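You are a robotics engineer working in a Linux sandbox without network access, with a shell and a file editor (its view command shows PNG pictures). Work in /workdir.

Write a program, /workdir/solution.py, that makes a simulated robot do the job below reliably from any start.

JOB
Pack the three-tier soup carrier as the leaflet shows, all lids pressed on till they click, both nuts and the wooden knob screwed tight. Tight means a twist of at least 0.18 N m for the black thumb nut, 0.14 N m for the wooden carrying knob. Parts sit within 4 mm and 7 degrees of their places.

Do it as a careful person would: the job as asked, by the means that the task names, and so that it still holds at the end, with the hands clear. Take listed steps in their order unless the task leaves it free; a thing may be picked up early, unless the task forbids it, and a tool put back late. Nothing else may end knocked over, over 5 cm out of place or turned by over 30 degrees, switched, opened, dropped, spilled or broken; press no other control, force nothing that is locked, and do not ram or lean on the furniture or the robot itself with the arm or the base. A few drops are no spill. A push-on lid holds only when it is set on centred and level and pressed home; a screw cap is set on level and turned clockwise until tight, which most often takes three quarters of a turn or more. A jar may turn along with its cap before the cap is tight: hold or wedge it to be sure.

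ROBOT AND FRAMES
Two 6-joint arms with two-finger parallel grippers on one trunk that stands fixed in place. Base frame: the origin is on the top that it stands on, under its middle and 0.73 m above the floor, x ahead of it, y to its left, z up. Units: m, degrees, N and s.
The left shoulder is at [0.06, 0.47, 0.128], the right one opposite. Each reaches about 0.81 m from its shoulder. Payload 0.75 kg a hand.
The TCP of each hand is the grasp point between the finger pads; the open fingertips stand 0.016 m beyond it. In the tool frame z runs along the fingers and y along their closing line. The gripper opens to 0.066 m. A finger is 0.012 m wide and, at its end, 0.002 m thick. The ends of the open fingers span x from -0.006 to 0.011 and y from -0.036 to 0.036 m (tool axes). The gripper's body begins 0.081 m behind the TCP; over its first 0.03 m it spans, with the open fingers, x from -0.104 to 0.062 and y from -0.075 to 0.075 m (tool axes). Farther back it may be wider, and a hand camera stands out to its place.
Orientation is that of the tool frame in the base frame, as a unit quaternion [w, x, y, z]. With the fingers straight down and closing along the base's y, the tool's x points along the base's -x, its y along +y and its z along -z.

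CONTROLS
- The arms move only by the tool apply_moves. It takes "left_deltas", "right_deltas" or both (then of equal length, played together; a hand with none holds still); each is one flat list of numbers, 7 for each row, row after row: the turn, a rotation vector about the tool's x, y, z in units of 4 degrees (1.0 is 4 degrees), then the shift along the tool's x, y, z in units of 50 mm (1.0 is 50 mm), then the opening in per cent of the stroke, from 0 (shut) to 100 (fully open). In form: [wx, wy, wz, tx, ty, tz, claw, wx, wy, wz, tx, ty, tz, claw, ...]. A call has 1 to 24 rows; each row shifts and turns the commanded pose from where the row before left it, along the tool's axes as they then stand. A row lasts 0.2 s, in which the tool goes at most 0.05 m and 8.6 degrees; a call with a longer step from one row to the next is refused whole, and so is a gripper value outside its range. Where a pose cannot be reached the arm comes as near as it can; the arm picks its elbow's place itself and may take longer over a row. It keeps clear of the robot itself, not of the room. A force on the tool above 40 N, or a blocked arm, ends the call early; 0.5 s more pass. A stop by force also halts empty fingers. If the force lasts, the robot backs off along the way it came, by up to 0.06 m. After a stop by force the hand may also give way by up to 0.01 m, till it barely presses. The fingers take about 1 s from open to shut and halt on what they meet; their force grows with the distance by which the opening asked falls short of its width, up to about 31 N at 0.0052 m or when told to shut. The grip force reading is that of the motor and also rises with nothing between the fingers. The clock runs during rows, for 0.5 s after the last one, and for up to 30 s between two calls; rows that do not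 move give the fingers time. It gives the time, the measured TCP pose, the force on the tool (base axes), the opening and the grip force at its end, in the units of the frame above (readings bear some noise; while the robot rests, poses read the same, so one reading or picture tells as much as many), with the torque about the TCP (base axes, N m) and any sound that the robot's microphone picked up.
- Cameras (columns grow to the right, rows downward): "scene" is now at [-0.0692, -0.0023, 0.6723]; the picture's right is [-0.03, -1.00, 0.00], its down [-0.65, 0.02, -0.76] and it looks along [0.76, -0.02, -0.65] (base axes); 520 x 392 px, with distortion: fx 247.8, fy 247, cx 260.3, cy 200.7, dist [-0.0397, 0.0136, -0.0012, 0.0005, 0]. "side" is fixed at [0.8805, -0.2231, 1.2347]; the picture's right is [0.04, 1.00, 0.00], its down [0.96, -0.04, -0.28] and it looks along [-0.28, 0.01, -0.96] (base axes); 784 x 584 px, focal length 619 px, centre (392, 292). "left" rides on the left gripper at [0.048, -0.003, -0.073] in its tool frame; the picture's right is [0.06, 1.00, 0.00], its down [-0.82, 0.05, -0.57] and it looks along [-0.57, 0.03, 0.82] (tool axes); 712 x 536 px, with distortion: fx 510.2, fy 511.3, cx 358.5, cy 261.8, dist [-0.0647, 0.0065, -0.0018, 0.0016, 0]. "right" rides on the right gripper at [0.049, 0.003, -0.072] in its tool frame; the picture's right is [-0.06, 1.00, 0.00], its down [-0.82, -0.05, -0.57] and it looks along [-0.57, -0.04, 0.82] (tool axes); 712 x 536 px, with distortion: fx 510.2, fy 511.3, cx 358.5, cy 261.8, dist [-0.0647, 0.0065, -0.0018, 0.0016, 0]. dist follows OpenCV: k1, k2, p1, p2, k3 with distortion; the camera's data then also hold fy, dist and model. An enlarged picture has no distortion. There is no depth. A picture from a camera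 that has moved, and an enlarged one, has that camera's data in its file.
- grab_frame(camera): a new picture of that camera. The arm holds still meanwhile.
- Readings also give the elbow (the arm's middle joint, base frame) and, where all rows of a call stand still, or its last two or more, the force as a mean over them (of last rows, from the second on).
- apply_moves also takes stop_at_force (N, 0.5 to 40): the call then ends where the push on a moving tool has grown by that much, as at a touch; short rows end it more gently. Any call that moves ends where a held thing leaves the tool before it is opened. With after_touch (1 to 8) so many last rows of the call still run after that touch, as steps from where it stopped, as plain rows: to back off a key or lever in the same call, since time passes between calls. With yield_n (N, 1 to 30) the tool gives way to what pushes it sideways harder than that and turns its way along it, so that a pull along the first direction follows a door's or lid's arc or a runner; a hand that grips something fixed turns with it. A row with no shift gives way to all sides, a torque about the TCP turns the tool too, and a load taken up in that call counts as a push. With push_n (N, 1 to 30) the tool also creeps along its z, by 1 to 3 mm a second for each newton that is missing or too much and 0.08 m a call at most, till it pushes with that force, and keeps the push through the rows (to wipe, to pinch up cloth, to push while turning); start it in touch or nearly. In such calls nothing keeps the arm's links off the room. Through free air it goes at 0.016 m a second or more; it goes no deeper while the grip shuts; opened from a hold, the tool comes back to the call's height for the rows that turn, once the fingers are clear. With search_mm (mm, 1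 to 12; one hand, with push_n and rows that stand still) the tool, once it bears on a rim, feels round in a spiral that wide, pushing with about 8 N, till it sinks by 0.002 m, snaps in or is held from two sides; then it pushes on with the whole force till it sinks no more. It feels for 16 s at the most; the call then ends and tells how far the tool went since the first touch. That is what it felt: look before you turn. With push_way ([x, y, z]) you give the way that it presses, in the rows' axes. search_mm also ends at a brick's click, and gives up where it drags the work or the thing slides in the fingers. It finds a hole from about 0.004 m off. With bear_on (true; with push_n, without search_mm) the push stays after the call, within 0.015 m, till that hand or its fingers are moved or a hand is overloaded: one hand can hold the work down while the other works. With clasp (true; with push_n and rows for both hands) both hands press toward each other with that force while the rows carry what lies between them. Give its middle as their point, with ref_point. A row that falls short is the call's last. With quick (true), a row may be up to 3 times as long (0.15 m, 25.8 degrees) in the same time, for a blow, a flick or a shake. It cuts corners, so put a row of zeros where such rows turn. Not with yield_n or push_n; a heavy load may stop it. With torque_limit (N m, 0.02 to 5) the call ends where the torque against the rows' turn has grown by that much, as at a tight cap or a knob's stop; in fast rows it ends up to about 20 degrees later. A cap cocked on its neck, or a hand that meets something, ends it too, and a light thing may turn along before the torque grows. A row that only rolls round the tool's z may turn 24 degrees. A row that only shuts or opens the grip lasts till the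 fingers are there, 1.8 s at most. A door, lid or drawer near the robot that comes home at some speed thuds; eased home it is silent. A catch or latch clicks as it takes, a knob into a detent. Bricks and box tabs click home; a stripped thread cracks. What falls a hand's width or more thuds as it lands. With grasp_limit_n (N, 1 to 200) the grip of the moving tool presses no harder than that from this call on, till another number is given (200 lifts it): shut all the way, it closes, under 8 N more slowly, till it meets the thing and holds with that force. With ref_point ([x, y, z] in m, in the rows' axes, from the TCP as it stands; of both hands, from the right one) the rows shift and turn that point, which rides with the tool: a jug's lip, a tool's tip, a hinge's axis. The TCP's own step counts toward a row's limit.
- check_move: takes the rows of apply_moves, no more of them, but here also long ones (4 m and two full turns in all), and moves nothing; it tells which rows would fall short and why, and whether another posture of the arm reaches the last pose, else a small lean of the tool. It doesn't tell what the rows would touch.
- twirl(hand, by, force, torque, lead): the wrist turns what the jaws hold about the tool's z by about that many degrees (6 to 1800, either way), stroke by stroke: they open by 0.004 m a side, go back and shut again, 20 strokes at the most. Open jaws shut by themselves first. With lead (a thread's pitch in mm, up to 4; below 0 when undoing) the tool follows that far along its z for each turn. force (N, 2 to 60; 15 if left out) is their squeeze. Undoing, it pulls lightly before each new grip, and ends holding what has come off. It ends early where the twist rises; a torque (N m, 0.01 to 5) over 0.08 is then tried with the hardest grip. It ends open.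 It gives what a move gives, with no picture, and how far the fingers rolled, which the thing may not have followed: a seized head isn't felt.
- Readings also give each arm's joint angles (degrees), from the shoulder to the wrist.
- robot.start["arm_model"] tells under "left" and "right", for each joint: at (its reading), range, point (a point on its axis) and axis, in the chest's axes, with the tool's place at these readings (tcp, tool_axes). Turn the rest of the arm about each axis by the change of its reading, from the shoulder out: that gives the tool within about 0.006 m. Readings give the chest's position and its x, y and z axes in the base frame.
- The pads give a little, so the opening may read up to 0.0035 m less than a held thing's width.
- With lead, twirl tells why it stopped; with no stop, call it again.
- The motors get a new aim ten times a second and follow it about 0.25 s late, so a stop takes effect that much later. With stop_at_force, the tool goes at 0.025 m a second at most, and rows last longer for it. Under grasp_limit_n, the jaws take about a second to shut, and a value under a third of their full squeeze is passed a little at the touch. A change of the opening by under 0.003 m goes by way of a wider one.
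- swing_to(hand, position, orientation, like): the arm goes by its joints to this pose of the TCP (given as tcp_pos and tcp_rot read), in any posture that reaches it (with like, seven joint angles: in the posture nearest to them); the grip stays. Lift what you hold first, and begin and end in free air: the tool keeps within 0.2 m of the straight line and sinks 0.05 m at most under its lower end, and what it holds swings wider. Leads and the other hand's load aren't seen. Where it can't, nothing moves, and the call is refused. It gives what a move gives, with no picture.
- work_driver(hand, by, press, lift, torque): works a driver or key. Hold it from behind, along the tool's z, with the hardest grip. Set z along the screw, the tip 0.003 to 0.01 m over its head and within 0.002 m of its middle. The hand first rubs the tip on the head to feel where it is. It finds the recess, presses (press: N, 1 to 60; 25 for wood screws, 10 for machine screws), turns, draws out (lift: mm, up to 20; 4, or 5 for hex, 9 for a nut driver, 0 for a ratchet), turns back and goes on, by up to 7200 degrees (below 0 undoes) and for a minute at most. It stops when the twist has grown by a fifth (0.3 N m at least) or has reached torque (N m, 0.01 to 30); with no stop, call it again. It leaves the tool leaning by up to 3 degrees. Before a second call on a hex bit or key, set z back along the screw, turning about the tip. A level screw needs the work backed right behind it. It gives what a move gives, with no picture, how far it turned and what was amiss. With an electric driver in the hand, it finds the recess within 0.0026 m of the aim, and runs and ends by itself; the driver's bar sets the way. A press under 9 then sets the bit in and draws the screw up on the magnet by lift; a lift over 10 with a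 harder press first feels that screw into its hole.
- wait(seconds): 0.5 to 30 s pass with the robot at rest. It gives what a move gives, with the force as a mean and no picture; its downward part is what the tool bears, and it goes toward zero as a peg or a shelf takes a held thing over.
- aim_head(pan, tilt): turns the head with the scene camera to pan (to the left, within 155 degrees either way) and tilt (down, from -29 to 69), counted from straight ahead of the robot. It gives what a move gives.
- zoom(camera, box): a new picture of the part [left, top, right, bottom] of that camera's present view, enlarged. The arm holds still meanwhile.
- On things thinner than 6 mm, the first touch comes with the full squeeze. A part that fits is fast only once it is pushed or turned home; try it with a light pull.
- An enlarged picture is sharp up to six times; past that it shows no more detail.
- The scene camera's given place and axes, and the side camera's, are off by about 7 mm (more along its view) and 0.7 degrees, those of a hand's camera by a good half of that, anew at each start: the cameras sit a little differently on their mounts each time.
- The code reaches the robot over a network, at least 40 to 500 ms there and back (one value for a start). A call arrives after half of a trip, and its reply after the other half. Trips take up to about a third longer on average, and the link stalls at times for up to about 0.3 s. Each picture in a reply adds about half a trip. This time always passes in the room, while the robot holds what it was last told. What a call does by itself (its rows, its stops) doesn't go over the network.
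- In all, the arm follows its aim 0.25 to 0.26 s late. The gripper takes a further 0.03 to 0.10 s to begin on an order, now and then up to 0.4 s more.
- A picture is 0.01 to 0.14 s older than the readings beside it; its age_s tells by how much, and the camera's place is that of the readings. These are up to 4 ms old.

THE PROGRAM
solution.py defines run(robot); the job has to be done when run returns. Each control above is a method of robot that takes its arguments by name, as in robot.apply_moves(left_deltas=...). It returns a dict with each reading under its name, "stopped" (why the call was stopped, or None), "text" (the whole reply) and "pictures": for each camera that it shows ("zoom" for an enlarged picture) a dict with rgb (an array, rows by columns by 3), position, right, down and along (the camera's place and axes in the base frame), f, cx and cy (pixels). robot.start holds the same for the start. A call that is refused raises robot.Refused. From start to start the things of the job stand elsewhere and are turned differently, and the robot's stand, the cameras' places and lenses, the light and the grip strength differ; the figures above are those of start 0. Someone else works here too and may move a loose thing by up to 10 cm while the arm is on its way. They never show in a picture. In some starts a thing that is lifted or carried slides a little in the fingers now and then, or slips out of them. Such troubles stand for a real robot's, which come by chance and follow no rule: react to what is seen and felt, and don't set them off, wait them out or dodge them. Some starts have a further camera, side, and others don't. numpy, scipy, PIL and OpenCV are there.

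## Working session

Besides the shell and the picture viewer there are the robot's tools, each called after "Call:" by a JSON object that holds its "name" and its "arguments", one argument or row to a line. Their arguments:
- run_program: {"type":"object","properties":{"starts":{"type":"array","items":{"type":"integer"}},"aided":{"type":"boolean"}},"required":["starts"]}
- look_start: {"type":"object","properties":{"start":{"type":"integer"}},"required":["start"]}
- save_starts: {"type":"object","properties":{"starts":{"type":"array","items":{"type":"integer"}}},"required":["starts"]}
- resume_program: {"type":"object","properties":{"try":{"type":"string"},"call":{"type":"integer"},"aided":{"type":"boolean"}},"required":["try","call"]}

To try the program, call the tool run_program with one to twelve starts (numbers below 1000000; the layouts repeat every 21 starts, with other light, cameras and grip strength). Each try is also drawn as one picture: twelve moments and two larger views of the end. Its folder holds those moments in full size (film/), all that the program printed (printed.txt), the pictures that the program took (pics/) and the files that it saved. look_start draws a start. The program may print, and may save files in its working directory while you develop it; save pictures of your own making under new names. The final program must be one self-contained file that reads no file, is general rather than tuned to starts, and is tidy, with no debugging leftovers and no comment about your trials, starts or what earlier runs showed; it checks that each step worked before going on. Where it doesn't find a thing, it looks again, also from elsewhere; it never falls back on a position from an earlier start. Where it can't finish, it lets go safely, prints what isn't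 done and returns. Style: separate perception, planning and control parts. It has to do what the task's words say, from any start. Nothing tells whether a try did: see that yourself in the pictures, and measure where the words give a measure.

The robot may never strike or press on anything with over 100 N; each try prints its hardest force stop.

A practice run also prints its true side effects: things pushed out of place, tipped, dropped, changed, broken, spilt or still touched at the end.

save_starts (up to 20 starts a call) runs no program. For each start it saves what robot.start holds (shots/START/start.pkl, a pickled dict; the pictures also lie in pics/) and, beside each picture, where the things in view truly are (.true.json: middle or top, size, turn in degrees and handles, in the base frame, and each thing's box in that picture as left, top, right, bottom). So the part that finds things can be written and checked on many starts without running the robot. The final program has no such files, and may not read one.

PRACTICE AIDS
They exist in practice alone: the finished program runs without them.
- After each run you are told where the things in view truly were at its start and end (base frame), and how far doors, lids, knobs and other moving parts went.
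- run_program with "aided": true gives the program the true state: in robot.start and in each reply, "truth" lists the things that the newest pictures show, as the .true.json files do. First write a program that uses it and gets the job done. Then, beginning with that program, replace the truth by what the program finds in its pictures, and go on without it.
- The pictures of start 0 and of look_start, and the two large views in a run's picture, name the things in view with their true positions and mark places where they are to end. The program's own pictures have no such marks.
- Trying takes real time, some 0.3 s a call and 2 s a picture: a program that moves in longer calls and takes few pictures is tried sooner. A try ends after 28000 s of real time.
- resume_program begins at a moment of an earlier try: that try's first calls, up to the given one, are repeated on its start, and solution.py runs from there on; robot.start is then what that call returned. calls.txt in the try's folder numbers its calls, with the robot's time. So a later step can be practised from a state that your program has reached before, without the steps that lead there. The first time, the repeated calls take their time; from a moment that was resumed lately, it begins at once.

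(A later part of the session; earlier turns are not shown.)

```bash
cd /workdir && cat src/k_skills.py src/l_job.py
```

```text
from j_looking import *

# =============================================================================
# Control: taking, placing, pressing and screwing
# =============================================================================

SQUEEZES = {ROLL: 3, POT: 14, PHIAL: 14}
HOVER, PROBE = 3 * MM, 3.5 * MM
GROPING = ((0, 0), (0, 0), (0, 0), (1, 0), (-1, 0), (0, 0.8), (0, -0.8), (0, 0), (2, 0), (-2, 0))
# A slanted hand creeps forward as it sinks.
CREEP = 0.9 * MM
PRESSING_FORCES = (10, 15, 20, 25, 29, 32)
TIGHTENING_TORQUES = {NUT: 0.27, KNOB: 0.22}
THREAD_TURN = 6.1 * 2 * np.pi
SLANT_DRAG = 0.15


def guide_points(thing):
    """The points of a held thing that have to meet their places, in the tool frame."""
    reach = ROD_X * MM if thing.kind.period and thing.kind is not SPOON else 0
    return apply(thing.relative, [[reach, 0, 0], [-reach, 0, 0]])


def height_over(thing, place):
    return (apply(thing.parent.pose, guide_points(thing))[:, 2] - place.pose[2, 3]).max()


def fits_grip(kind, grip, opening):
    """Tells whether shut fingers stand as they do around such a thing."""
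    least = 0.6 * grip.width if kind is ROLL else max(grip.width - 6 * MM, 0.4 * grip.width)
    return least < opening < grip.width + 4 * MM


class Worker:
    """The skills of the hands. Each one checks its result, and raises Unable where that is not as it should be."""

    def __init__(self, robot):
        self.driver = Driver(robot)
        self.looker = Looker(self.driver)
        self.world, self.filter, self.hands = self.driver.world, self.driver.world.filter, self.driver.hands

    def check(self, hand, thing, spread, all_eyes=False):
        """Looks at a thing that may have moved by spread, and then allows for more; tells whether it was found."""
        for stretch in (1, 4):
            self.filter.loosen(thing, stretch * spread)
            if self.looker.look(thing, hand, all_eyes or stretch > 1):
                return True
        return False

    def check_held(self, hand, spread, all_eyes=False):
        if not fits_grip(hand.held.kind, hand.grip, hand.arm.opening) or not self.check(hand, hand.held, spread, all_eyes):
            raise Unable(f"the {hand.held.name} is not in the hand as it should be")

    def check_standing(self, hand, thing, spread, all_eyes=False):
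        if not self.check(hand, thing, spread, all_eyes):
            self.looker.strays.add(thing)
        if self.looker.strays:
            raise Unable(f"the {next(iter(self.looker.strays)).name} is not where it was")

    def inspect(self, hand, thing, tool, spread, all_eyes=False):
        """Takes the open hand, turned about as the tool pose, to where it sees a thing well, and checks the thing."""
        hand.opening = FULL_OPENING
        self.looker.go_to_any(hand, viewpoints(self.world, hand.arm, thing, tool))
        self.check_standing(hand, thing, spread, all_eyes)

    def reach_for(self, hand, thing, end, opening):
        """Brings the open fingers down around a thing, with a last look on the way."""
        hand.opening, grip = opening, inverse(thing.pose) @ end.tool
        self.driver.travel(hand, shifted(end.tool, end.rise * UP))
        for rise in (min(end.rise, 0.025), 0):
            tool = shifted(end.tool, apply(thing.pose @ grip, PAD) - apply(end.tool, PAD) + rise * UP)
            self.driver.slide(hand, tool)
            self.driver.settle(hand, tool, [PAD], (1.8 if rise and end.cost < 1.2 else 1.1) * MM)
            if rise and thing.kind in SMALL_KINDS:
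                self.check_standing(hand, thing, sigmas(0.3, 0.1, 0.1, 0.1))

    def take(self, move):
        thing, grip, hand = move.thing, move.grip, self.hands[move.arm]
        self.looker.use(hand)
        self.inspect(hand, thing, move.take.tool, sigmas(0.7, 0.1, 0.2, 0.7))
        thing.grips_tried.append(move.way)
        end = plan_end(self.world, hand.arm, thing, likenesses(thing.kind, thing.pose), grip, move.spread)
        if end is NO_END:
            raise Unable(f"there is no room or reach for the hand at the {thing.name}")
        self.reach_for(hand, thing, end, grip.width + move.spread)
        if thing.kind is ROLL:
            self.driver.fix_aim(hand)
        self.driver.set_fingers([hand], 0, SQUEEZES.get(thing.kind, 200))
        if not fits_grip(thing.kind, grip, hand.arm.opening):
            self.driver.set_fingers([hand], grip.width + move.spread)
            raise Unable(f"the fingers missed the {thing.name}")
        self.note_grasp(hand, thing, grip)
        hand.origin = end._replace(tool=hand.arm.pose)
        self.driver.lift(hand, end.tool[2, 3] + end.rise)
        self.check_held(hand, sigmas(1, 1, 2.5, 2.5) * (1 if thing.kind in SMALL_KINDS else 1.4), thing.kind not in SMALL_KINDS)
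        return hand

    def note_grasp(self, hand, thing, grip):
        """From now on the thing rides with the hand, drawn to the middle between the fingers."""
        self.filter.attach(thing, hand.arm)
        thing.relative = nearest_likeness(thing.kind, thing.relative, inverse(grip.tool))
        thing.relative = shifted(thing.relative, apply(thing.relative @ grip.tool, PAD) * [0, -1, 0])
        thing.guise = squashed(ROLL, hand.arm.opening) if thing.kind is ROLL else {SPOON: SPOON_HANDLE}.get(thing.kind)
        hand.held, hand.grip, thing.seated = thing, grip, False
        hand.arm.load = (thing.kind.mass, apply(thing.relative, thing.kind.shape.middle))

    def note_release(self, hand, base):
        self.filter.attach(hand.held, base)
        hand.held.guise = hand.held = hand.grip = hand.arm.load = None

    def hover(self, hand, gate):
        """The tool pose that has the held thing just over a gate."""
        thing, arm = hand.held, hand.arm
        q = posture_for(arm, nearest_likeness(thing.kind, gate.pose, thing.pose) @ inverse(thing.relative))
        tool = arm.tool(arm.lowered(q, -HOVER))
        return shifted(tool, -CREEP * tool[:3, 2] * [1, 1, 0])

    def lower(self, hand, place, level):
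        """Lowers the held thing to a level above a place, or until it bears on something."""
        for _ in range(2):
            if height_over(hand.held, place) > level + 0.7 * MM:
                self.driver.sink(hand, height_over(hand.held, place) - level)

    def pass_gate(self, hand, gate, aside):
        """Lines the held thing up over an edge, or so many plays aside, and lowers it past; tells whether it went."""
        thing, across = hand.held, unit(hand.arm.pose[:3, 1] * [1, 1, 0])
        self.check_held(hand, sigmas(0.3, 0.3, 0.4, 0.4), True)
        tool = shifted(self.hover(hand, gate), gate.play * (aside[0] * np.cross(UP, across) + aside[1] * across))
        self.driver.settle(hand, tool, guide_points(thing), 0.35 * gate.play)
        self.lower(hand, gate, -PROBE)
        self.check_held(hand, sigmas(0.7, 1, 1.5, 1), thing.kind not in SMALL_KINDS)
        if height_over(thing, gate) + thing.kind.foot * tilt_of(inverse(gate.pose) @ thing.pose) < -0.3 * PROBE:
            return True
        self.driver.sink(hand, height_over(thing, gate) - HOVER - MM)
        self.filter.loosen(gate.base, sigmas(0.5, 0.05, 0.1, 0.1))
        return False

    def grope(self, hand, gate):
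        """Tries a gate here and there, under the other hand's eye where it is hard to hit."""
        for attempt, aside in enumerate(GROPING):
            if attempt == 2 or hand.held.kind is SPOON:
                self.looker.watch(hand)
            if self.pass_gate(hand, gate, aside):
                return
        raise Unable(f"the {hand.held.name} does not go in")

    def insert(self, hand, end, seat, drop):
        """Lowers the held thing through the gates of its seat, and lets it go at drop above that."""
        thing = hand.held
        self.driver.travel(hand, shifted(end.tool, end.rise * UP))
        self.check_held(hand, sigmas(0.7, 0.7, 1.2, 1.2), True)
        if any(seat.base.rides_on(stray) for stray in self.looker.strays):
            raise Unable("the carrier is not where it was")
        for gate in seat.gates:
            if gate.pose[2, 3] > seat.pose[2, 3] + drop + MM:
                self.driver.slide(hand, shifted(self.hover(hand, gate), HOVER * UP))
                self.grope(hand, gate)
        tool = shifted(nearest_likeness(thing.kind, seat.pose, thing.pose), drop * UP) @ inverse(thing.relative)
        if hand.arm.pose[2, 3] > tool[2, 3] + 0.035:
            self.driver.slide(hand, shifted(tool, HOVER * UP), 0.35)
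        if seat.proud:
            self.lower(hand, seat, drop - 0.5 * MM)
        else:
            self.driver.settle(hand, tool, guide_points(thing), 0.8 * MM if drop else seat.play, MM, 8 if drop else 2)
        self.let_go(hand, shifted(seat.pose, seat.proud * UP), seat.base)
        if thing.kind is ROLL:
            self.centre(hand, thing, seat)
        self.leave(hand, thing, end)

    def centre(self, hand, roll, seat):
        """Shifts a roll that lies under the open fingers to the middle of its compartment, without pressing it down."""
        for tolerance in np.array([2.2, 2.5]) * MM:
            if not self.check(hand, roll, sigmas(1.8, 0.3, 1, 1), True):
                return
            if not tolerance < norm((seat.pose - roll.pose)[:2, 3]) < 0.01 or tilt_of(roll.pose) > 15 * DEG:
                return
            grip = Grip(make_pose(UP * 0.018, (inverse(roll.pose) @ hand.arm.pose)[:3, :3]), 0.037, 0, 0)
            self.driver.set_fingers([hand], 0, SQUEEZES[ROLL])
            if not fits_grip(ROLL, grip, hand.arm.opening):
                return self.driver.set_fingers([hand], grip.width + SPREAD_TO_LEAVE)
            self.note_grasp(hand, roll, grip)
            tool = shifted(hand.arm.pose, [*(seat.pose - roll.pose)[:2, 3], 1.5 * MM])
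            self.driver.settle(hand, tool, guide_points(roll), 0.7 * MM, 2 * MM, 5)
            self.let_go(hand, seat.pose, seat.base)

    def approach(self, thing):
        """Brings a hand to where it can press or turn a part home; returns it with its grip and end."""
        cost, arm, grip, end = best_fastening(self.world, thing.kind, thing.pose)
        if cost == np.inf:
            raise Unable(f"no hand can fasten the {thing.name}")
        hand = self.hands[arm]
        if hand not in self.looker.busy:
            self.looker.use(hand)
            self.inspect(hand, thing, end.tool, sigmas(0.3, 0.3, 0.3, 0.3))
        hand.opening = grip.width + SPREAD_TO_TWIST if grip.width else 4 * MM
        self.driver.travel(hand, shifted(end.tool, end.rise * UP))
        self.driver.slide(hand, end.tool)
        return hand, grip, end

    def withdraw(self, hand, end, seat):
        """Takes the hand off a part that it has fastened, and looks how that sits."""
        self.driver.lift(hand, end.tool[2, 3] + end.rise)
        self.filter.loosen(self.world.of(FRAME)[0], sigmas(0.5, 0.01, 0.01, 0.3))
        self.inspect(hand, seat.part, end.tool, sigmas(1, 1.5, 1.5, 1), True)

    def press(self, seat):
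        """Presses a lid with the fingertips, ever harder until it clicks."""
        lid, clicks = seat.part, self.driver.clicks
        hand, _, end = self.approach(lid)
        self.driver.settle(hand, end.tool, [TIP], 1.2 * MM)
        self.driver.sink(hand, 5 * MM)
        for force in PRESSING_FORCES:
            if self.driver.clicks == clicks:
                self.driver.push(hand, force)
        if self.driver.clicks > clicks:
            lid.relative = make_pose([*lid.relative[:2, 3], seat.relative[2, 3]])
        self.driver.fix_aim(hand)
        self.withdraw(hand, end, seat)

    def wind(self, hand, tool):
        """Raises the open fingers clear of the yoke, and rolls the wrist to where it is in a tool pose."""
        self.driver.rise(hand, tool[2, 3] + 0.012 - hand.arm.pose[2, 3])
        self.driver.roll(hand, posture_for(hand.arm, tool)[5] - hand.arm.q[5], 20 * DEG)

    def stroke(self, hand, thing, grip, tool, span, squeeze, torque, pace):
        """Grips a screwed part anew, turns it over a span of the wrist's roll or up to a torque, and lets go.

        Returns how far the wrist rolled, and whether it was the torque that stopped it.
        """
        start = tool @ make_pose(axes=rot_z(span[0]))
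        self.wind(hand, start)
        self.driver.settle(hand, start, [PAD], MM)
        self.driver.set_fingers([hand], 0, squeeze)
        gripped, before = fits_grip(thing.kind, grip, hand.arm.opening), hand.arm.q[5]
        if gripped:
            self.driver.sink(hand, MM)
            stopped = self.driver.roll(hand, min(span[1] - span[0], (MOST_ROWS - 1) * pace), pace, torque_limit=torque)
        self.driver.set_fingers([hand], grip.width + SPREAD_TO_TWIST)
        if not gripped:
            raise Unable(f"the fingers missed the {thing.name}")
        if stopped:
            self.driver.fix_aim(hand)
        return hand.arm.q[5] - before, "torque" in (stopped or "")

    def screw(self, seat):
        """Runs a nut or the knob down with a light grip and tightens it with a hard one; tells whether it is tight."""
        thing = seat.part
        hand, grip, end = self.approach(thing)
        offset, room = end.tool[:3, 3] - thing.pose[:3, 3], Room(self.world, hand.arm)
        drag = np.sin(tilt_of(end.tool)) * SLANT_DRAG
        turned = stops = 0
        while stops < 3 and turned < 1.6 * THREAD_TURN:
            tool = make_pose(thing.pose[:3, 3] + offset, end.tool[:3, :3])
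            span = stroke_range(room, tool, hand.opening, 0.1 if turned < np.pi or stops else 0.25)
            if stops or turned > 1.25 * THREAD_TURN:
                effort = (200, TIGHTENING_TORQUES[thing.kind] + 2 * drag, (2 if stops else 8) * DEG)
            else:
                effort = (14, 0.1 + drag, 13.5 * DEG)
            rolled, stopped = self.stroke(hand, thing, grip, tool, np.clip(span, -25 * DEG, 25 * DEG) if stops else span, *effort)
            turned, stops = turned + max(rolled, 10 * DEG), (stops + 1) * stopped
            self.filter.loosen(self.world.of(FRAME)[0], sigmas(0.6, 0.01, 0.01, 0.4))
            self.check_standing(hand, thing, sigmas(0.2, 0.7, 0.7, 0.1))
        self.wind(hand, end.tool)
        self.withdraw(hand, end, seat)
        return seat.holds_part()

    def let_go(self, hand, place, base=None):
        """Opens the fingers. The thing is taken to come to rest level with a place."""
        thing = hand.held
        if thing.kind is ROLL or not hand.aim_known:
            self.driver.fix_aim(hand)
        self.driver.set_fingers([hand], hand.grip.width + SPREAD_TO_LEAVE)
        self.note_release(hand, base)
        pose = make_pose([*thing.pose[:2, 3], place[2, 3]], nearest_likeness(thing.kind, place, thing.pose)[:3, :3])
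        thing.relative = inverse(base.pose) @ pose if base else pose

    def leave(self, hand, thing, end):
        """Takes the open fingers up from around a thing, and checks how that has come to rest."""
        self.driver.rise(hand, 0.012)
        self.driver.lift(hand, end.tool[2, 3] + end.rise)
        self.inspect(hand, thing, end.tool, sigmas(1.5, 1, 1.5, 1.5), True)
        self.looker.use(hand)

    def put_down(self, hand, end):
        """Sets the held thing down at a resting place."""
        thing = hand.held
        if thing.kind is SPOON:
            return self.insert(hand, end, spoon_seat(self.world.of(HOLDER)[0], (0, 0, 0)), 4 * MM)
        goal = end.tool @ thing.relative
        self.driver.travel(hand, shifted(end.tool, end.rise * UP))
        self.check(hand, thing, sigmas(1, 1, 1.5, 1.5))
        self.driver.slide(hand, shifted(goal, -0.5 * MM * UP) @ inverse(thing.relative), 0.35)
        slouch = hand.grip.slouch
        self.let_go(hand, shifted(goal @ make_pose(axes=rot_y(-slouch)), -UP * thing.kind.foot * np.sin(slouch)))
        self.leave(hand, thing, end)

    def carry(self, frame, station):
        """Lifts the frame by its rods with both hands, and sets it down at the station."""
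        grips = {self.hands[arm]: grip for arm, grip in plan_carry(self.world, frame, station)[1].items()}
        if not grips:
            raise Unable("the hands cannot take the frame")
        self.looker.busy = set(grips)
        for hand, grip in grips.items():
            self.inspect(hand, frame, frame.pose @ grip.tool, sigmas(0.7, 0.1, 0.05, 0.7))
        for hand, grip in grips.items():
            self.reach_for(hand, frame, End(0, frame.pose @ grip.tool, ROD_RISE), 0.035)
        try:
            self.driver.set_fingers(grips, 0)
            if not all(fits_grip(FRAME, grip, hand.arm.opening) for hand, grip in grips.items()):
                raise Unable("the fingers missed the frame")
            legs = carrying_legs(grips, frame.pose, station)
            for hand in grips:
                hand.arm.load = (FRAME.mass / 2, PAD)
            self.driver.follow(legs, 0.35)
            frame.relative = station
        finally:
            for hand in grips:
                hand.arm.load = None
            self.driver.relax(grips)
            self.driver.set_fingers(grips, 0.04)
        for hand in grips:
            self.driver.lift(hand, hand.arm.pose[2, 3] + ROD_RISE)
        for hand, grip in grips.items():
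            self.inspect(hand, frame, frame.pose @ grip.tool, sigmas(2, 0.1, 0.05, 1.5))

    def look_again(self, thing):
        """Looks from other sides at where a thing was believed to be; tells whether it is there after all."""
        for hand in sorted(self.hands.values(), key=lambda hand: norm(hand.arm.chain.shoulder - thing.middle)):
            self.looker.use(hand)
            hand.opening = FULL_OPENING
            above = make_pose(thing.middle, next(lookouts_on(hand, thing.middle[:2]))[:3, :3])
            if self.looker.go_to_any(hand, viewpoints(self.world, hand.arm, thing, above)):
                return self.check(hand, thing, sigmas(2, 1, 2, 2), True)
        return False

    def free_hands(self):
        """Takes the hands up from whatever they are at, and puts down what they hold."""
        for hand in list(self.looker.busy):
            if thing := hand.held:
                self.driver.set_fingers([hand], 0, SQUEEZES.get(thing.kind, 200))
                if not fits_grip(thing.kind, hand.grip, hand.arm.opening):
                    hand.opening = hand.grip.width + SPREAD_TO_LEAVE
                    self.note_release(hand, None)
                    self.looker.strays.add(thing)
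                    thing.lose()
            self.driver.lift(hand, hand.arm.pose[2, 3] + clearing_rise(Room(self.world, hand.arm), hand.load))
        for hand in list(self.looker.busy):
            if hand.held:
                self.looker.use(hand)
                end = plan_rest(self.world, hand.arm, hand.held, hand.grip)
                self.put_down(hand, end if end.cost < 5 else hand.origin)

    def let_go_here(self, hand):
        """Lowers a held thing until it is about to meet something, and opens the fingers."""
        self.driver.fix_aim(hand)
        self.driver.slide(hand, shifted(hand.arm.pose, -free_descent(Room(self.world, hand.arm), hand.load) * UP), 0.3)
        self.let_go(hand, hand.held.pose)

    def stand_clear(self):
        """Leaves the hands empty and away from the work."""
        for attempt in range(4):
            with contextlib.suppress(Unable):
                for hand in self.hands.values():
                    if hand.held and attempt > 1:
                        self.let_go_here(hand)
                self.free_hands()
                for hand in list(self.looker.busy):
                    self.looker.park(hand)
                return

    def recover(self):
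        """After a mishap: frees the hands, and finds whatever has strayed."""
        self.free_hands()
        while self.looker.strays:
            thing = next(iter(self.looker.strays))
            if thing.found and not self.look_again(thing):
                thing.lose()
            if not thing.found:
                self.looker.find_again(thing)
from k_skills import *

# =============================================================================
# The job
# =============================================================================

TRIES = 12


class Job:
    """Sets the frame where the hands can work in it, and packs it step by step."""

    def __init__(self, robot):
        self.worker = Worker(robot)
        self.world = self.worker.world
        self.frame = self.world.of(FRAME)[0]
        self.plan, self.seats = None, []

    def persist(self, step, *arguments):
        """Repeats a step until it tells that it is done, recovering from mishaps on the way."""
        trouble = None
        for _ in range(TRIES):
            try:
                if trouble:
                    self.worker.recover()
                    trouble = None
                if step(*arguments):
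                    return
            except Unable as mishap:
                trouble = mishap
        raise trouble or Unable("it does not come right")

    def set_aside(self, thing, *further):
        """Moves a thing to a rest that is clear of the frame's way and station, and of any further points."""
        move = plan_move(self.world, thing, self.plan.finishes[thing.kind], [*self.plan.reserved, *further])
        hand = self.worker.take(move)
        self.worker.put_down(hand, plan_leave(self.world, move))
        self.plan.late = [other for other in self.plan.late if other is not thing]
        return True

    def make_room_at(self, thing):
        if other := hindrance(self.world, thing):
            self.set_aside(other, *(thing.middle + ring(radius, 0, 30) for radius in (40, 80, 120)))

    def move_frame(self):
        for thing in self.world.of(*SMALL_KINDS):
            if thing.found and self.plan.in_the_way(thing):
                self.persist(self.set_aside, thing)
        self.worker.carry(self.frame, self.plan.station)
        return True

    def choose_part(self, kind):
        """A loose part of a kind, if possible one that is easy to take."""
        if not loose(self.world, kind):
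            self.worker.looker.seek(next(thing for thing in self.world.of(kind) if not thing.found))
        things = loose(self.world, kind)
        return next((thing for thing in things[:-1] if first_stop(self.world, thing).costs.min() < 5), things[-1])

    def bring(self, seat):
        """Makes one move of a part toward its seat."""
        thing = seat.part = seat.part if seat.part and seat.part.found else self.choose_part(seat.kind)
        self.make_room_at(thing)
        move = plan_move(self.world, thing, last_stop(rooms_without(self.world, thing), seat))
        drop = move.goal[2, 3] - seat.pose[2, 3]
        hand = self.worker.take(move)
        end = plan_leave(self.world, move)
        if move.last:
            self.worker.insert(hand, end, seat, drop)
        else:
            self.worker.put_down(hand, end)

    def fill(self, seat, clicks):
        """Does the next thing that a seat needs; tells whether it needs no more."""
        clicked = seat.kind in (POT_LID, STEEL_LID) and self.worker.driver.clicks > clicks
        if clicked or not seat.proud and seat.holds_part():
            return True
        if not seat.holds_part(seat.proud):
            if seat.part and seat.part.parent is seat.base:
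                seat.tolerance += 0.4 * MM * (seat.tolerance < 3.5 * MM)
            self.bring(seat)
        elif seat.kind in (NUT, KNOB):
            return self.worker.screw(seat)
        else:
            self.worker.press(seat)
        return False

    def find_things(self):
        """Surveys the table, and looks once more for what is missing. Parts can still be sought when their turn comes."""
        self.worker.looker.survey()
        for thing in self.world.of(*PART_KINDS):
            if not thing.found:
                with contextlib.suppress(Unable):
                    self.worker.looker.seek(thing)
                break
        if not self.frame.found:
            raise Unable("the frame is nowhere to be seen")
        return True

    def set_up(self):
        """Brings the frame to where the hands can work in it, and the parts that it would shut in to where they are free."""
        self.plan = plan_station(self.world)
        for thing in self.plan.early:
            self.persist(self.set_aside, thing)
        self.persist(self.move_frame)
        for thing in self.plan.late:
            self.persist(self.set_aside, thing)

    def complete(self, seat):
        self.persist(self.fill, seat, self.worker.driver.clicks)
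        self.world.note_seated(seat.part, seat.relative)
        self.seats.append(seat)

    def run(self):
        self.persist(self.find_things)
        self.set_up()
        for seat in leaflet_seats(self.frame):
            self.complete(seat)

    def undone(self):
        """Names the parts that are not yet fitted and fastened."""
        done = collections.Counter([FRAME, *(seat.kind for seat in self.seats)])
        return [f"{kind.name} ({kind.count - done[kind]})" for kind in PART_KINDS if done[kind] < kind.count]


def run(robot):
    job = Job(robot)
    try:
        job.run()
    except Exception as mishap:
        print(f"Stopped: {mishap}. Not yet fitted and fastened: {', '.join(job.undone())}.")
    else:
        print("The carrier is packed: the lids have clicked, and the nuts and the knob are tight.")
    job.worker.stand_clear()
```

```bash
cd /workdir && cat src/g_paths.py src/h_grips.py
```

```text
from f_world import *

# =============================================================================
# Planning: clearance and paths
# =============================================================================

FAR = 0.02
TRAVEL_MARGIN = 0.018
WALL_BEYOND_BOARDS, NEAREST_WALL = 0.66, 0.62
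CHANCE = np.random.default_rng(0)
FINGER_CORNERS = np.vstack([solid.corners for solid in FINGERS[1].solids])
PALM_CORNERS = np.vstack([solid.corners for solid in PALM.solids])
HAND_SKINS = {shape: shape.surface(8 * MM, 15 * MM) for shape in (*FINGERS.values(), PALM)}
LINK_SKIN = unit(grid([-1] * 3, [1] * 3, 0.5)) * LINK_RADIUS
ARM_BASE_SKIN = Lathe([(0, -128), (105, -128), (105, -108), (70, -108), (70, -40), (50, 25), (0, 25)]).surface(0.015, 0.015)


class Unable(Exception):
    """A step cannot be done as it was meant to be."""


class Room:
    """What one arm has to keep clear of: the things as they stand now, and any further points."""

    def __init__(self, world, arm, but=None, with_other_arm=True, further=()):
        self.arm = arm
        points = [apply(thing.pose, thing.kind.skin) for thing in world.known()
                  if thing is not but and thing.kind is not BOARD and not thing.rides_on(arm)]
        points += [*further, *(other.chain.shoulder + ARM_BASE_SKIN for other in world.arms.values())]
        for other in (other for other in world.arms.values() if with_other_arm and other is not arm):
            points += [apply(pose, HAND_SKINS[shape]) for shape, pose in hand_solids(other.pose, other.opening)]
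            points += [bone + LINK_SKIN for bone in other.bones(other.q)]
        self.points = np.vstack(points)
        self.columns = np.array(self.points.T, np.float32, order="C")
        self.tree = cKDTree(self.points, balanced_tree=False)
        self.boards = [inverse(board.pose) for board in world.of(BOARD) if board.found]
        self.wall = NEAREST_WALL
        if len(self.boards) == BOARD.count:
            self.wall = max(self.wall, np.mean([board.pose[1, 3] for board in world.of(BOARD)]) + WALL_BEYOND_BOARDS)

    def above_ground(self, points):
        """The distance of each point from the table, the boards and the wall on the left."""
        gaps = np.minimum(points[:, 2], self.wall - points[:, 1])
        for board in self.boards if gaps.min() < FAR + BOARD_TOP else ():
            gaps = np.minimum(gaps, BOARD.shape.solids[0].distance(apply(board, points)))
        return gaps

    def around_hand(self, tool, opening):
        """The clearances of the fingers from things, of the fingers from the ground, and of the palm."""
        back = inverse(tool).astype(np.float32)
        x, y, z = back[:3, :3] @ self.columns + back[:3, 3:]
        near = np.flatnonzero((np.abs(x + 0.025) < 0.107) & (np.abs(y) < 0.095) & (np.abs(z + 0.08) < 0.116))
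        x, y, z = x[near], np.abs(y[near]), z[near]
        corners = FINGER_CORNERS + [0, opening / 2, 0]
        ground = self.above_ground(apply(tool, np.vstack([corners, corners * [1, -1, 1], PALM_CORNERS])))
        return (FINGERS[1].distance(np.array([x, y - opening / 2, z]).T, FAR), ground[:2 * len(corners)].min(),
                min(PALM.distance(np.array([x, y, z]).T, FAR), ground[2 * len(corners):].min()))

    def around_links(self, q):
        bones = self.arm.bones(q)[16:]
        gaps = self.tree.query(bones, distance_upper_bound=FAR + LINK_RADIUS)[0]
        return min(gaps.min(), self.wall - bones[:, 1].max() - 0.012) - LINK_RADIUS

    def clearance(self, q, opening, load):
        """The clearance of the whole arm; load is None, or the kind of a held thing with its pose in the tool frame."""
        tool = self.arm.tool(q)
        least = min(*self.around_hand(tool, opening), self.around_links(q))
        if load:
            points = apply(tool @ load[1], load[0].surface[::2])
            least = min(least, self.tree.query(points, distance_upper_bound=FAR)[0].min(), self.above_ground(points).min())
        return least


def wrist_of(tool):
    return tool[:3, 3] - WRIST_TO_TCP * tool[:3, 2]


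def posture_for(arm, tool):
    if (q := arm.nearest_joints(tool)) is None:
        raise Unable("the place is out of reach")
    return q


def follow(arm, tools):
    """The joint path through a row of tool poses, or None if the arm cannot follow them."""
    path = []
    for tool in tools:
        q = arm.nearest_joints(tool)
        if q is None or path and np.abs(q - path[-1]).max() > 30 * DEG:
            return None
        path.append(q)


def line(arm, end):
    """The joint path that takes the tool straight to a pose, or None."""
    change = difference(end, arm.pose)
    count = int(norm(change[:3]) / 0.01 + norm(change[3:]) / (5 * DEG)) + 2
    path = follow(arm, (changed(arm.pose, change * share) for share in np.linspace(0, 1, count)[1:]))
    return None if path is None else np.vstack([arm.q, path])


def clearing_rise(room, load):
    """How far the hand has to go straight up to be clear of everything."""
    for rise in np.arange(0, 0.2, 0.01):
        q = room.arm.nearest_joints(shifted(room.arm.pose, rise * UP))
        if q is not None and room.clearance(q, room.arm.opening, load) > TRAVEL_MARGIN / 2:
            break
    return rise


def free_descent(room, load):
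    """How far the hand can go straight down before it or its load comes to touch something."""
    for depth in np.arange(2 * MM, 0.45, 2 * MM):
        q = room.arm.nearest_joints(shifted(room.arm.pose, -depth * UP))
        if q is None or room.clearance(q, room.arm.opening, load) < 2 * MM:
            break
    return depth - 2 * MM


def leg(arm, start, end, level):
    """The joint path between two postures; with level, a held thing is not tipped on the way."""
    first, last = arm.tool(start), arm.tool(end)
    shares = np.linspace(0, 1, int(norm(last[:3, 3] - first[:3, 3]) / 0.02 + np.abs(end - start).max() / (10 * DEG)) + 2)
    path = start + np.outer(shares, end - start)
    if level is None:
        return path
    tools = []
    for q, share in zip(path, shares):
        tool = arm.tool(q)
        up = unit((1 - share) * first[:3, :3] @ level + share * last[:3, :3] @ level)
        axes = shortest_turn(tool[:3, :3] @ level, up) @ tool[:3, :3]
        wrist = np.r_[wrist_of(tool)[:2], (1 - share) * wrist_of(first)[2] + share * wrist_of(last)[2]]
        tools.append(make_pose(wrist + WRIST_TO_TCP * axes[:, 2], axes))
    return follow(arm, tools)


def detours(arm, q, scattered):
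    """Postures with the tool raised and drawn in from where q has it, and so many more scattered around there."""
    tool = arm.tool(q)
    inward = unit((arm.chain.shoulder - tool[:3, 3]) * [1, 1, 0])
    tools = [shifted(tool, inward * back + UP * rise) for back in (0, 0.05, 0.14) for rise in (0, 0.03, 0.065, 0.12, 0.2, 0.28)]
    tools += [changed(tool, change) for change in CHANCE.normal(size=(scattered, 6)) * sigmas(50, 50, 0, 35) + [0, 0, 0.04, 0, 0, 0]]
    postures = (arm.nearest_joints(tool, (5 if arm.load else 25) * DEG) for tool in tools[1:] if tool[2, 3] < 0.42)
    return [posture for posture in postures if posture is not None]


def route(room, start, end, opening, load):
    """A short way between two postures, as a list of joint paths, with the widest margin that there is room for."""
    for share, scattered in ((1, 0), (0.6, 0), (0.6, 25), (0.3, 40)):
        nodes = np.array([start, end, *detours(room.arm, start, scattered), *detours(room.arm, end, scattered)])
        if paths := route_through(room, nodes, opening, load, share * TRAVEL_MARGIN):
            return paths
    raise Unable("there is no clear way")


def route_through(room, nodes, opening, load, margin):
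    """The shortest clear way from the first node to the second, or None. Near those two, the margin may be less."""
    arm = room.arm
    places = np.array([arm.tool(q)[:3, 3] for q in nodes])
    lengths = norm(places[:, None] - places) + 0.05 * norm(nodes[:, None] - nodes) + 0.04
    lengths *= 1 + 3 * bool(load) * (places[:, None, 2] + places[:, 2])
    tight = np.array([room.clearance(q, opening, load) for q in nodes[:2]]) - 2 * MM

    def clear(q):
        away = norm(arm.tool(q)[:3, 3] - places[:2]) + 0.05 * norm(q - nodes[:2])
        return room.clearance(q, opening, load) > min(margin, *(tight + margin * away / 0.15))

    for node in (node for node, q in enumerate(nodes) if not clear(q)):
        lengths[node] = lengths[:, node] = 0
    legs = {}
    while True:
        before = dijkstra(lengths, indices=0, return_predecessors=True)[1]
        if before[1] < 0:
            return None
        steps = [(before[1], 1)]
        while steps[0][0] != 0:
            steps.insert(0, (before[steps[0][0]], steps[0][0]))
        for step in (step for step in steps if step not in legs):
            path = leg(arm, *nodes[list(step)], load[1][:3, 2] if load else None)
            if path is None or not all(clear(q) for q in (*path[2:-1:3], *path[1:-1:3], *path[3:-1:3])):
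                lengths[step] = 0
                break
            legs[step] = path
        else:
            return [legs[step] for step in steps]
from g_paths import *

# =============================================================================
# Planning: grips, and how to bring a thing to its place
# =============================================================================

PAD = np.array([2, 0, 8]) * MM
SPREAD_TO_TAKE, SPREAD_TO_LEAVE, SPREAD_TO_TWIST = 12 * MM, 5 * MM, 18 * MM
FREE = 12 * MM
SIGHT = rot_y(-23 * DEG) @ UP
MOVE_COST, DROP_COST = 2.0, 0.2 / MM
PITCHES = (-20, -10, 0, 10, 20, 30, 38, 45, 50, 54, 57, 60)
STEEP_PITCHES = (10, 20, 26, 32, 38, 44, 50)

# tool: the tool's pose in the thing's frame. width: what is between the pads.
# slouch: the tilt with which the thing is let fall flat, where the hand would else meet the table.
Grip = collections.namedtuple("Grip", "tool width cost slouch")
# One end of a move: the tool's pose there, and the height from which it comes straight down.
End = collections.namedtuple("End", "cost tool rise")
NO_END = End(np.inf, None, 0.0)


def grips_at(spot, yaws, width, pitches=PITCHES, cost=0.0):
    """Grips, leaning by the pitches toward the yaws, whose fingertips come down to a spot (millimetres, degrees)."""
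    grips = []
    for yaw, pitch in itertools.product(yaws, pitches):
        axes = rot_z(yaw * DEG) @ rot_y(np.pi - pitch * DEG)
        tips = (FINGER_CORNERS[:4] - PAD) @ axes[2]
        tool = make_pose(np.multiply(spot, MM) - axes @ PAD - UP * tips.min(), axes)
        grips.append(Grip(tool, width * MM, cost + ((pitch - 10) / 60) ** 2, (pitch - 50) * DEG * (60 < pitch < 90)))
    return grips


WALL_GRIPS = [grip for bearing in range(45, 136, 15) for grip in grips_at(
    rot_z(bearing * DEG) @ [58.7, 0, 33.5], (bearing - 90, bearing + 90), 2.5, (0, 15, 30, 40, 50), ((bearing - 90) / 70) ** 2)]
GRIPS = {
    BLUE_TIN: WALL_GRIPS, GREEN_TIN: WALL_GRIPS, RED_TIN: WALL_GRIPS,
    ROLL: grips_at((0, 0, 7), [0], 38.8, (-15, 15, *PITCHES, 70, 80)) + grips_at((0, 0, 15), [0], 38, cost=2.0),
    POT: grips_at((0, 0, 13), [0], 42, (*PITCHES, 65, 72)) + grips_at((0, 0, 20.5), [0], 42, STEEP_PITCHES, 1.0),
    POT_LID: grips_at((0, 0, 3), [0], 48.8, (*PITCHES, 67, 74, 81))
    + grips_at((0, 0, 6.5), [0], 48.8, STEEP_PITCHES, 1.2) + grips_at((0, 0, 10), [0], 48.8, STEEP_PITCHES, 5.0),
    PHIAL: grips_at((0, 0, 26), [0], 19.2) + grips_at((0, 0, 30), [0], 19.2, STEEP_PITCHES, 1.0)
    + grips_at((0, 0, 13), [0], 18, (45, 52, 58), 0.1) + grips_at((-6.3, 0, 11), [0], 18, (38, 45, 52, 58), 0.6)
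    + grips_at((-2.5, 0, 12), [0], 18, [90]) + grips_at((-6.5, 0, 22), [0], 19, (110, 122, 135)),
    STEEL_LID: grips_at((0, 0, 10), [0], 27.6),
    NUT: grips_at((0, 0, 4), [0], 29, (*PITCHES, 67, 74, 81, 88)) + grips_at((0, 0, 10), [0], 29, STEEP_PITCHES, 4.0),
    KNOB: grips_at((0, 0, 13), [0], 37.6, (*PITCHES, 65)),
    YOKE: [grip for x, z in ((0, 0), (22, -2), (-22, -2), (12, 1.2), (-12, 1.2))
           for grip in grips_at((x, 0, z), (0, 180), 24, PITCHES[2::1 + (z > 0)], max(z, 0))],
    SPOON: grips_at((0, 0, 130), (0, 180), 4.4) + grips_at((0, 0, 88), (0, 180), 3, (60, 70))
    + grips_at((0, 0, 117), (90, 270), 32, cost=1.0)}


def twisting_grips(height, depth, width):
    """Grips whose axis of roll meets a round thing's axis at a height, and at a depth beyond the TCP (millimetres)."""
    return [Grip(make_pose(UP * (height + 4 * np.sin(pitch)) * MM, rot_y(np.pi - pitch)) @ make_pose(-UP * depth * MM),
                 width * MM, pitch / (8 * DEG), 0) for pitch in np.arange(0, 43, 3) * DEG]


# Lids are pressed with the shut fingertips; nuts and the knob are turned by the wrist.
FASTENING_GRIPS = {NUT: twisting_grips(11, 11, 29), KNOB: twisting_grips(21, 6, 37.6),
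                   **{kind: grips_at((-2, 0, kind.height / MM + 4), [0], 0, PITCHES[2:]) for kind in (POT_LID, STEEL_LID)}}


def likenesses(kind, pose, slouch=0.0):
    """The poses in which a thing looks as it does in this one, each tipped by slouch."""
    if kind.period:
        turns = np.arange(0, 2 * np.pi - 0.01, kind.period)
    else:
        turns = np.arange(0, 360, 15) * DEG + np.arctan2(pose[2, 1], pose[2, 0]) * (tilt_of(pose) > 10 * DEG)
    lift = UP * kind.foot * np.sin(slouch)
    return [pose @ make_pose(lift, rot_z(turn) @ rot_y(slouch)) for turn in turns]


def nearest_likeness(kind, pose, near):
    turn = yaw_of(inverse(pose) @ near)
    return pose @ make_pose(axes=rot_z(turn - wrap(turn, kind.period) if kind.period else turn))


def awkwardness(q):
    """The cost of a posture: high near the joints' limits, and with the wrist wound up."""
    if q is None:
        return np.inf
    slack = np.minimum(q - JOINT_LOW, JOINT_HIGH - q)
    return 2.5 * np.exp(-slack / (8 * DEG)).sum() + 0.15 * q[3] ** 2 + 0.04 * q[5] ** 2


def tightness(fingers, ground, palm):
    """The cost of the hand's clearances. A graze is a last resort."""
    if fingers < -0.6 * MM or ground < 0.2 * MM or palm < 0.8 * MM:
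        return np.inf
    grazing = fingers < 0.2 * MM or ground < 0.7 * MM or palm < 2 * MM
    return 3 * (np.exp(-fingers / (2.5 * MM)) + np.exp(-ground / MM) + 1.7 * np.exp(-palm / (5 * MM))) + 5 * grazing


def free_rise(room, kind, pose):
    """How far a thing has to be lifted to be clear of all others."""
    skin = apply(pose, kind.skin[::2])
    rises = np.arange(0.02, 0.2, 0.006)
    return next((rise for rise in rises if room.tree.query(skin + rise * UP, distance_upper_bound=FREE)[0].min() > 0.8 * FREE), rises[-1])


def come_down(room, tool, opening, least_rise, worst):
    """The end at a tool pose, unless it costs more than worst. The tighter the way down is, the closer it is checked."""
    cost, rise, reached = 0.0, 0.0, 0.0
    while rise < least_rise + 0.12:
        raised = shifted(tool, rise * UP)
        q = room.arm.joints(raised)
        if q is None:
            return End(cost + 0.5, tool, reached) if reached >= least_rise else NO_END
< truncated lines 297-438 >
...her: norm(other.middle - thing.middle))[1:] if cost > 7 else ():
        if other.kind in SMALL_KINDS and not other.parent and norm(other.middle - thing.middle) < 0.16:
            cleared = copy.deepcopy(world)
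            cleared.things[world.things.index(other)].lose()
            if first_stop(cleared, cleared.things[world.things.index(thing)]).costs.min() + first_stop(world, other).costs.min() + 3 < cost:
                return other
    return None


def plan_end(world, arm, thing, poses, grip, spread):
    """The best end at one of the poses, as things stand now."""
    room = Room(world, arm, thing)
    return best_end(room, poses, grip, spread, free_rise(room, thing.kind, poses[0]))


def plan_leave(world, move):
    """The end at which the held thing comes to its move's goal, as it now lies in the hand."""
    thing, grip = move.thing, move.grip._replace(tool=inverse(move.thing.relative))
    end = plan_end(world, move.arm, thing, likenesses(thing.kind, move.goal, 0 if move.last else grip.slouch), grip, SPREAD_TO_LEAVE)
    if end is not NO_END:
        return end
    if np.any(np.abs(difference(grip.tool, move.grip.tool)) > sigmas(5, 5, 8, 8) * (2 if thing.kind is SPOON else 1)):
        raise Unable(f"the {thing.name} lies askew in the hand")
    return move.leave._replace(tool=move.leave.tool @ inverse(move.grip.tool) @ grip.tool)


def plan_rest(world, arm, thing, grip):
    """The best end at which a held thing can be put down."""
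    grip = grip._replace(tool=inverse(thing.relative))
    return min([NO_END, *(plan_end(world, arm, thing, likenesses(thing.kind, pose, grip.slouch), grip, SPREAD_TO_LEAVE)
                          for pose in resting_places(world, thing, Room(world, arm, thing)))], key=rank)


def best_fastening(world, kind, pose):
    """The cost, arm, grip and end with which a part at a pose is best pressed or turned home."""
    best = (np.inf, None, None, NO_END)
    for grip, room in itertools.product(FASTENING_GRIPS[kind], rooms_without(world, None)):
        if grip.cost < best[0]:
            end = best_end(room, likenesses(kind, pose), grip, SPREAD_TO_TWIST * bool(grip.width), 0.012)
            best = min(best, (end.cost + grip.cost, room.arm, grip, end), key=rank)
    return best


def stroke_range(room, tool, opening, most_slant):
    """How far the open hand can roll back and on from a tool pose, with the fingers' closing line about level."""
    ends = []
    for way in (-1, 1):
        for angle in way * np.arange(10, 161, 5) * DEG:
            q = room.arm.joints(rolled := tool @ make_pose(axes=rot_z(angle)))
            if q is None or abs(q[5]) > 160 * DEG or abs(rolled[2, 1]) > most_slant or room.around_hand(rolled, opening)[2] < 8 * MM:
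                break
        ends.append(angle - way * 5 * DEG)
    return ends


def sights(world, arm, thing, middle, points, distances, turnings):
    """Yields clear tool poses from which the hand's camera faces a middle, each after the share of points that is hidden."""
    room = Room(world, arm)
    others = [*world.solids(but=thing), *(solid for other in world.arms.values() if other is not arm for solid in other.solids())]
    for distance, axes in itertools.product(distances, turnings):
        eye = middle - axes @ SIGHT * distance
        pose = make_pose(eye - axes @ CAMERA_IN_TOOL, axes)
        q = arm.joints(pose)
        if awkwardness(q) < 2 and room.clearance(q, FULL_OPENING, None) > TRAVEL_MARGIN:
            yield np.any([shape.hides(place, eye, points) for shape, place in others], 0).mean(), pose


def plainest_first(options, most_hidden):
    """Yields the poses of sights: those with little hidden in their order, then the others."""
    poorer = []
    for hidden, pose in options:
        if hidden < most_hidden:
            yield pose
        else:
            poorer.append((hidden, pose))
    yield from (pose for _, pose in sorted(poorer, key=rank))


def facing(arm, spot, leans, turns):
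    """Tool axes that lean toward a spot from the arm's side (degrees)."""
    outward = np.arctan2(*(spot - arm.chain.shoulder)[1::-1])
    return [rot_z(outward + turn * DEG) @ rot_y(np.pi - lean * DEG) for lean in leans for turn in turns]


def viewpoints(world, arm, thing, tool):
    """Tool poses from which the hand's camera shows a thing, at first those turned about as the given one."""
    middle, points = (thing.middle + apply(tool, PAD)) / 2, apply(thing.pose, thing.kind.surface[::5])
    distances = np.array([1, 1.3, 1.7, 2.2]) * (0.12 + thing.kind.shape.radius)
    alike = [tool[:3, :3] @ rot_y(max(np.arcsin(-tool[2, 0]) - most * DEG, 0)) for most in (15, 30, 45)]
    options = (option for turnings in (alike, facing(arm, middle, (15, 32, 50, 65), (0, 50, -50)))
               for option in sights(world, arm, thing, middle, points, distances, turnings))
    return plainest_first(options, 0.6 if thing.parent or thing.kind is FRAME else 0.3)


def watchpoints(world, arm, thing):
    """Tool poses from which an idle hand's camera shows, from the side, the foot of what the other hand holds."""
    foot = thing.pose[:3, 3]
    turnings = [axes @ rotation(SIGHT * roll * DEG) for roll in (0, 75, -75)
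                for axes in facing(arm, foot, (50, 35, 20), (0, 20, -20, 40, -40, 60, -60, 80, -80, 100, -100))]
    points = np.vstack([foot + ring(15, 3, 12), np.linspace(foot, thing.middle, 5)[1:]])
    return plainest_first(sights(world, arm, thing, thing.middle, points, (0.26, 0.33, 0.4), turnings), 0.05)


# -----------------------------------------------------------------------------
# The places in the carrier
# -----------------------------------------------------------------------------

class Place:
    """A pose that is fixed to a thing, with the play that a part has there (millimetres)."""

    def __init__(self, base, position, play):
        self.base, self.relative, self.play = base, make_pose(np.multiply(position, MM)), play * MM

    @property
    def pose(self):
        return self.base.pose @ self.relative


class Seat(Place):
    """Where a part belongs.

    On its way down, it meets an edge at each gate, the last of them depth above the seat.
    It is let go at one of the drops, and stands proud by so much until it is pressed or screwed home.
    """

    def __init__(self, kind, base, position, depth, play, gates=(), drops=(), proud=0):
        super().__init__(base, position, play)
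        self.kind, self.drops, self.proud = kind, np.multiply(drops or [proud], MM), proud * MM
        self.gates = [*gates, Place(base, np.add(position, UP * depth), play)]
        self.part, self.tolerance = None, (4.5 if kind is SPOON else 2.8) * MM

    def holds_part(self, proud=0.0):
        """Tells whether the part is believed to be in its seat, or at the most so far above."""
        if not self.part or not self.part.found or self.part.parent is not self.base:
            return False
        right = nearest_likeness(self.kind, self.pose, self.part.pose)
        miss = difference(self.part.pose, right)
        heights = (apply(self.part.pose, self.kind.surface) - apply(right, self.kind.surface))[:, 2]
        return norm(miss[:2]) < self.tolerance and heights.max() < proud + (4.5 * MM if proud else self.tolerance) and norm(miss[3:]) < (12 if proud else 6) * DEG


def spoon_seat(base, position):
    return Seat(SPOON, base, position, 34, 1.3, drops=(4, 12, 20))


def leaflet_seats(frame):
    """Yields the seats in the leaflet's order; each must have its part before the next is drawn."""
    rods = [Place(frame, (0, 0, 150), 4.5), Place(frame, (0, 0, 133), 2.2)]
    yield (blue := Seat(BLUE_TIN, frame, (0, 0, 8), 0, 2.2, rods))
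    for x, y in itertools.product((24, -24), repeat=2):
        yield Seat(ROLL, blue.part, (x, y, 4), 20, 2.5, drops=(11, 16, 22, 30))
    yield (green := Seat(GREEN_TIN, blue.part, (0, 0, 46), 4.2, 1.2, rods))
    pots = [Seat(POT, green.part, (x, 0, 4), 6.1, 1.5, drops=(0, 3, 8)) for x in (28, -28)]
    yield from pots
    for pot in pots:
        yield Seat(POT_LID, pot.part, (0, 0, 17), 12, 1.2, drops=(3, 5.5), proud=1.5)
    for y in (39, -39):
        yield Seat(PHIAL, green.part, (0, y, 4), 12, 1.8, drops=(0, 4, 8))
    yield (red := Seat(RED_TIN, green.part, (0, 0, 46), 4.2, 1.2, rods))
    yield Seat(STEEL_LID, red.part, (0, 0, 46), 4.2, 1.4, proud=2)
    yield (yoke := Seat(YOKE, frame, (0, 0, 171), 16, 1.3))
    for x in (ROD_X, -ROD_X):
        yield Seat(NUT, frame, (x, 0, 175.2), 12, 1.2, proud=5.5)
    yield spoon_seat(frame, (0, SOCKET_Y, 8))
    yield Seat(KNOB, yoke.part, (0, 0, 4.2), 13, 1.2, proud=5.5)


# -----------------------------------------------------------------------------
# Where the frame is to stand while it is packed
# -----------------------------------------------------------------------------

ROD_RISE = 0.045
SMALL_KINDS = (POT_LID, POT, ROLL, KNOB, PHIAL, NUT)
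ROD_GRIPS = [grips_at((x, 0, 143), np.arange(-150, 151, 15) + 180 * (x > 0), 10.4, (35, 45, 55)) for x in (ROD_X, -ROD_X)]


def stations(world):
    """Poses for the frame between the boards, as near an arm as the larger things allow, the most promising first."""
    larger = np.vstack([apply(thing.pose, thing.kind.skin) for thing in world.known()
                        if thing.kind not in (FRAME, BOARD, *SMALL_KINDS)])
    spots = grid([0.3, -0.2], [0.62, 0.2], 0.003)
    spots = spots[np.minimum(cKDTree(larger[:, :2]).query(spots)[0] - 0.004, world.off_board(spots)) > FRAME.radius + 0.005]
    options = []
    for arm, turn in itertools.product(world.arms.values() if len(spots) else (), np.array([0, 30, -30, 55, -55]) * DEG):
        spot = spots[norm(spots - arm.chain.shoulder[:2]).argmin()]
        way, yaw = spot - arm.chain.shoulder[:2], yaw_of(world.of(FRAME)[0].pose) + turn
        askew = abs(np.cos(yaw - np.arctan2(way[1], way[0])))
        options.append((norm(way) - 0.03 * way[1] + 0.02 * abs(turn) + 0.03 * askew, make_pose([*spot, 0], rot_z(yaw))))
    return [pose for _, pose in sorted(options, key=rank)]


def loose(world, kind):
    """The things of a kind that are not in the carrier, the nearest to an arm first."""
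    things = [thing for thing in world.of(kind) if thing.found and not thing.seated]
    return sorted(things, key=lambda thing: min(norm(thing.middle - arm.chain.shoulder) for arm in world.arms.values()))


class Rehearsal:
    """Packs the carrier in thought, with the frame at a station.

    early: the things that are easier to take before the frame is moved. late: those best taken right after that.
    reserved: points of the packed carrier and of the frame's way.
    """

    def __init__(self, world, station):
        self.station, self.finishes, self.early, self.late = station, {}, [], []
        self.troubles = [plan_carry(world, world.of(FRAME)[0], station)[0] / 2]
        disc = np.vstack([ring(radius, 8, 60) for radius in np.linspace(20, FRAME.radius / MM, 4)])
        self.way = np.vstack([middle + disc for middle in np.linspace(world.of(FRAME)[0].pose[:3, 3], station[:3, 3], 8)])
        moved = copy.deepcopy(world)
        moved.of(FRAME)[0].relative = station
        packed = copy.deepcopy(moved)
        for seat in leaflet_seats(packed.of(FRAME)[0]):
            seat.part = part = [*loose(packed, seat.kind), *(thing for thing in packed.of(seat.kind) if not thing.found)][0]
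            self.finishes[seat.kind] = finish = last_stop(rooms_without(packed, part), seat)
            self.troubles.append(finish.costs.min())
            if part.found:
                start = first_stop(packed, part)
                self.troubles += [passing_trouble(packed, part, start, finish), start.costs.min()]
                number = packed.things.index(part)
                for moment, things in ((moved, self.late), (world, self.early)):
                    if seat.kind in SMALL_KINDS and self.troubles[-1] > 2.5:
                        cost = first_stop(moment, moment.things[number]).costs.min() + 0.7
                        things += [world.things[number]] * bool(cost < self.troubles[-1])
                        self.troubles[-1] = min(cost, self.troubles[-1])
            part.relative, part.parent, part.seated = seat.pose, None, True
            if seat.kind in (NUT, KNOB):
                self.troubles.append(best_fastening(packed, seat.kind, shifted(seat.pose, seat.proud * UP))[0])
        self.reserved = [self.way, *(apply(thing.pose, thing.kind.skin) for thing in packed.of(FRAME, GREEN_TIN, RED_TIN))]
        self.cost = norm(np.minimum(self.troubles, 50)) if self.troubles[0] < np.inf else np.inf

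    def in_the_way(self, thing):
        return cKDTree(self.way[:, :2]).query(apply(thing.pose, thing.kind.surface)[:, :2])[0].min() < 0.007


def plan_station(world):
    """The rehearsal at the first station from which packing is easy, or else at the best."""
    rehearsals = []
    for station in stations(world):
        rehearsals.append(Rehearsal(world, station))
        best = min(rehearsals, key=lambda rehearsal: rehearsal.cost)
        if max(best.troubles) < 3.4 + 0.35 * len(rehearsals):
            break
    if not rehearsals:
        raise Unable("there is no room for the frame")
    return best


def apart(grips):
    """Tells whether two hands with these grips on the frame keep clear of each other, also as they come down."""
    skins = [np.vstack([apply(pose, HAND_SKINS[shape]) for shape, pose in hand_solids(grip.tool, 0.04)]) for grip in grips]
    tree = cKDTree(skins[0])
    return all(tree.query(skins[1] + way * ROD_RISE * UP, distance_upper_bound=0.03)[0].min() > 0.025 for way in (-1, 0, 1))


def plan_carry(world, frame, station):
    """For each arm, a grip on a rod that serves from where the frame is to the station; the cost of these comes first."""
    def options(room, grips):
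        costs = [sum(best_end(room, [pose], grip, 0.02, ROD_RISE).cost for pose in (frame.pose, station)) for grip in grips]
        return [(cost + grip.cost, grip) for cost, grip in zip(costs, grips) if cost < np.inf]

    rooms = rooms_without(world, frame)
    pairs = [(one[0] + other[0], (one[1], other[1])) for way in (1, -1)
             for one, other in itertools.product(*map(options, rooms, ROD_GRIPS[::way]))]
    cost, grips = next((pair for pair in sorted(pairs, key=rank) if apart(pair[1])), (np.inf, ()))
    return cost, {room.arm: grip for room, grip in zip(rooms, grips)}


def carrying_legs(grips, start, station):
    """The legs along which hands with these grips lift the frame, carry it and set it down."""
    stops = [start, shifted(start, 0.014 * UP), shifted(station, 0.014 * UP), shifted(station, -MM * UP)]
    legs = [{hand: follow(hand.arm, [changed(a, difference(b, a) * share) @ grip.tool for share in np.linspace(0, 1, 12)])
             for hand, grip in grips.items()} for a, b in zip(stops, stops[1:])]
    if any(path is None for paths in legs for path in paths.values()):
        raise Unable("the frame's way is out of reach")
    return legs
```

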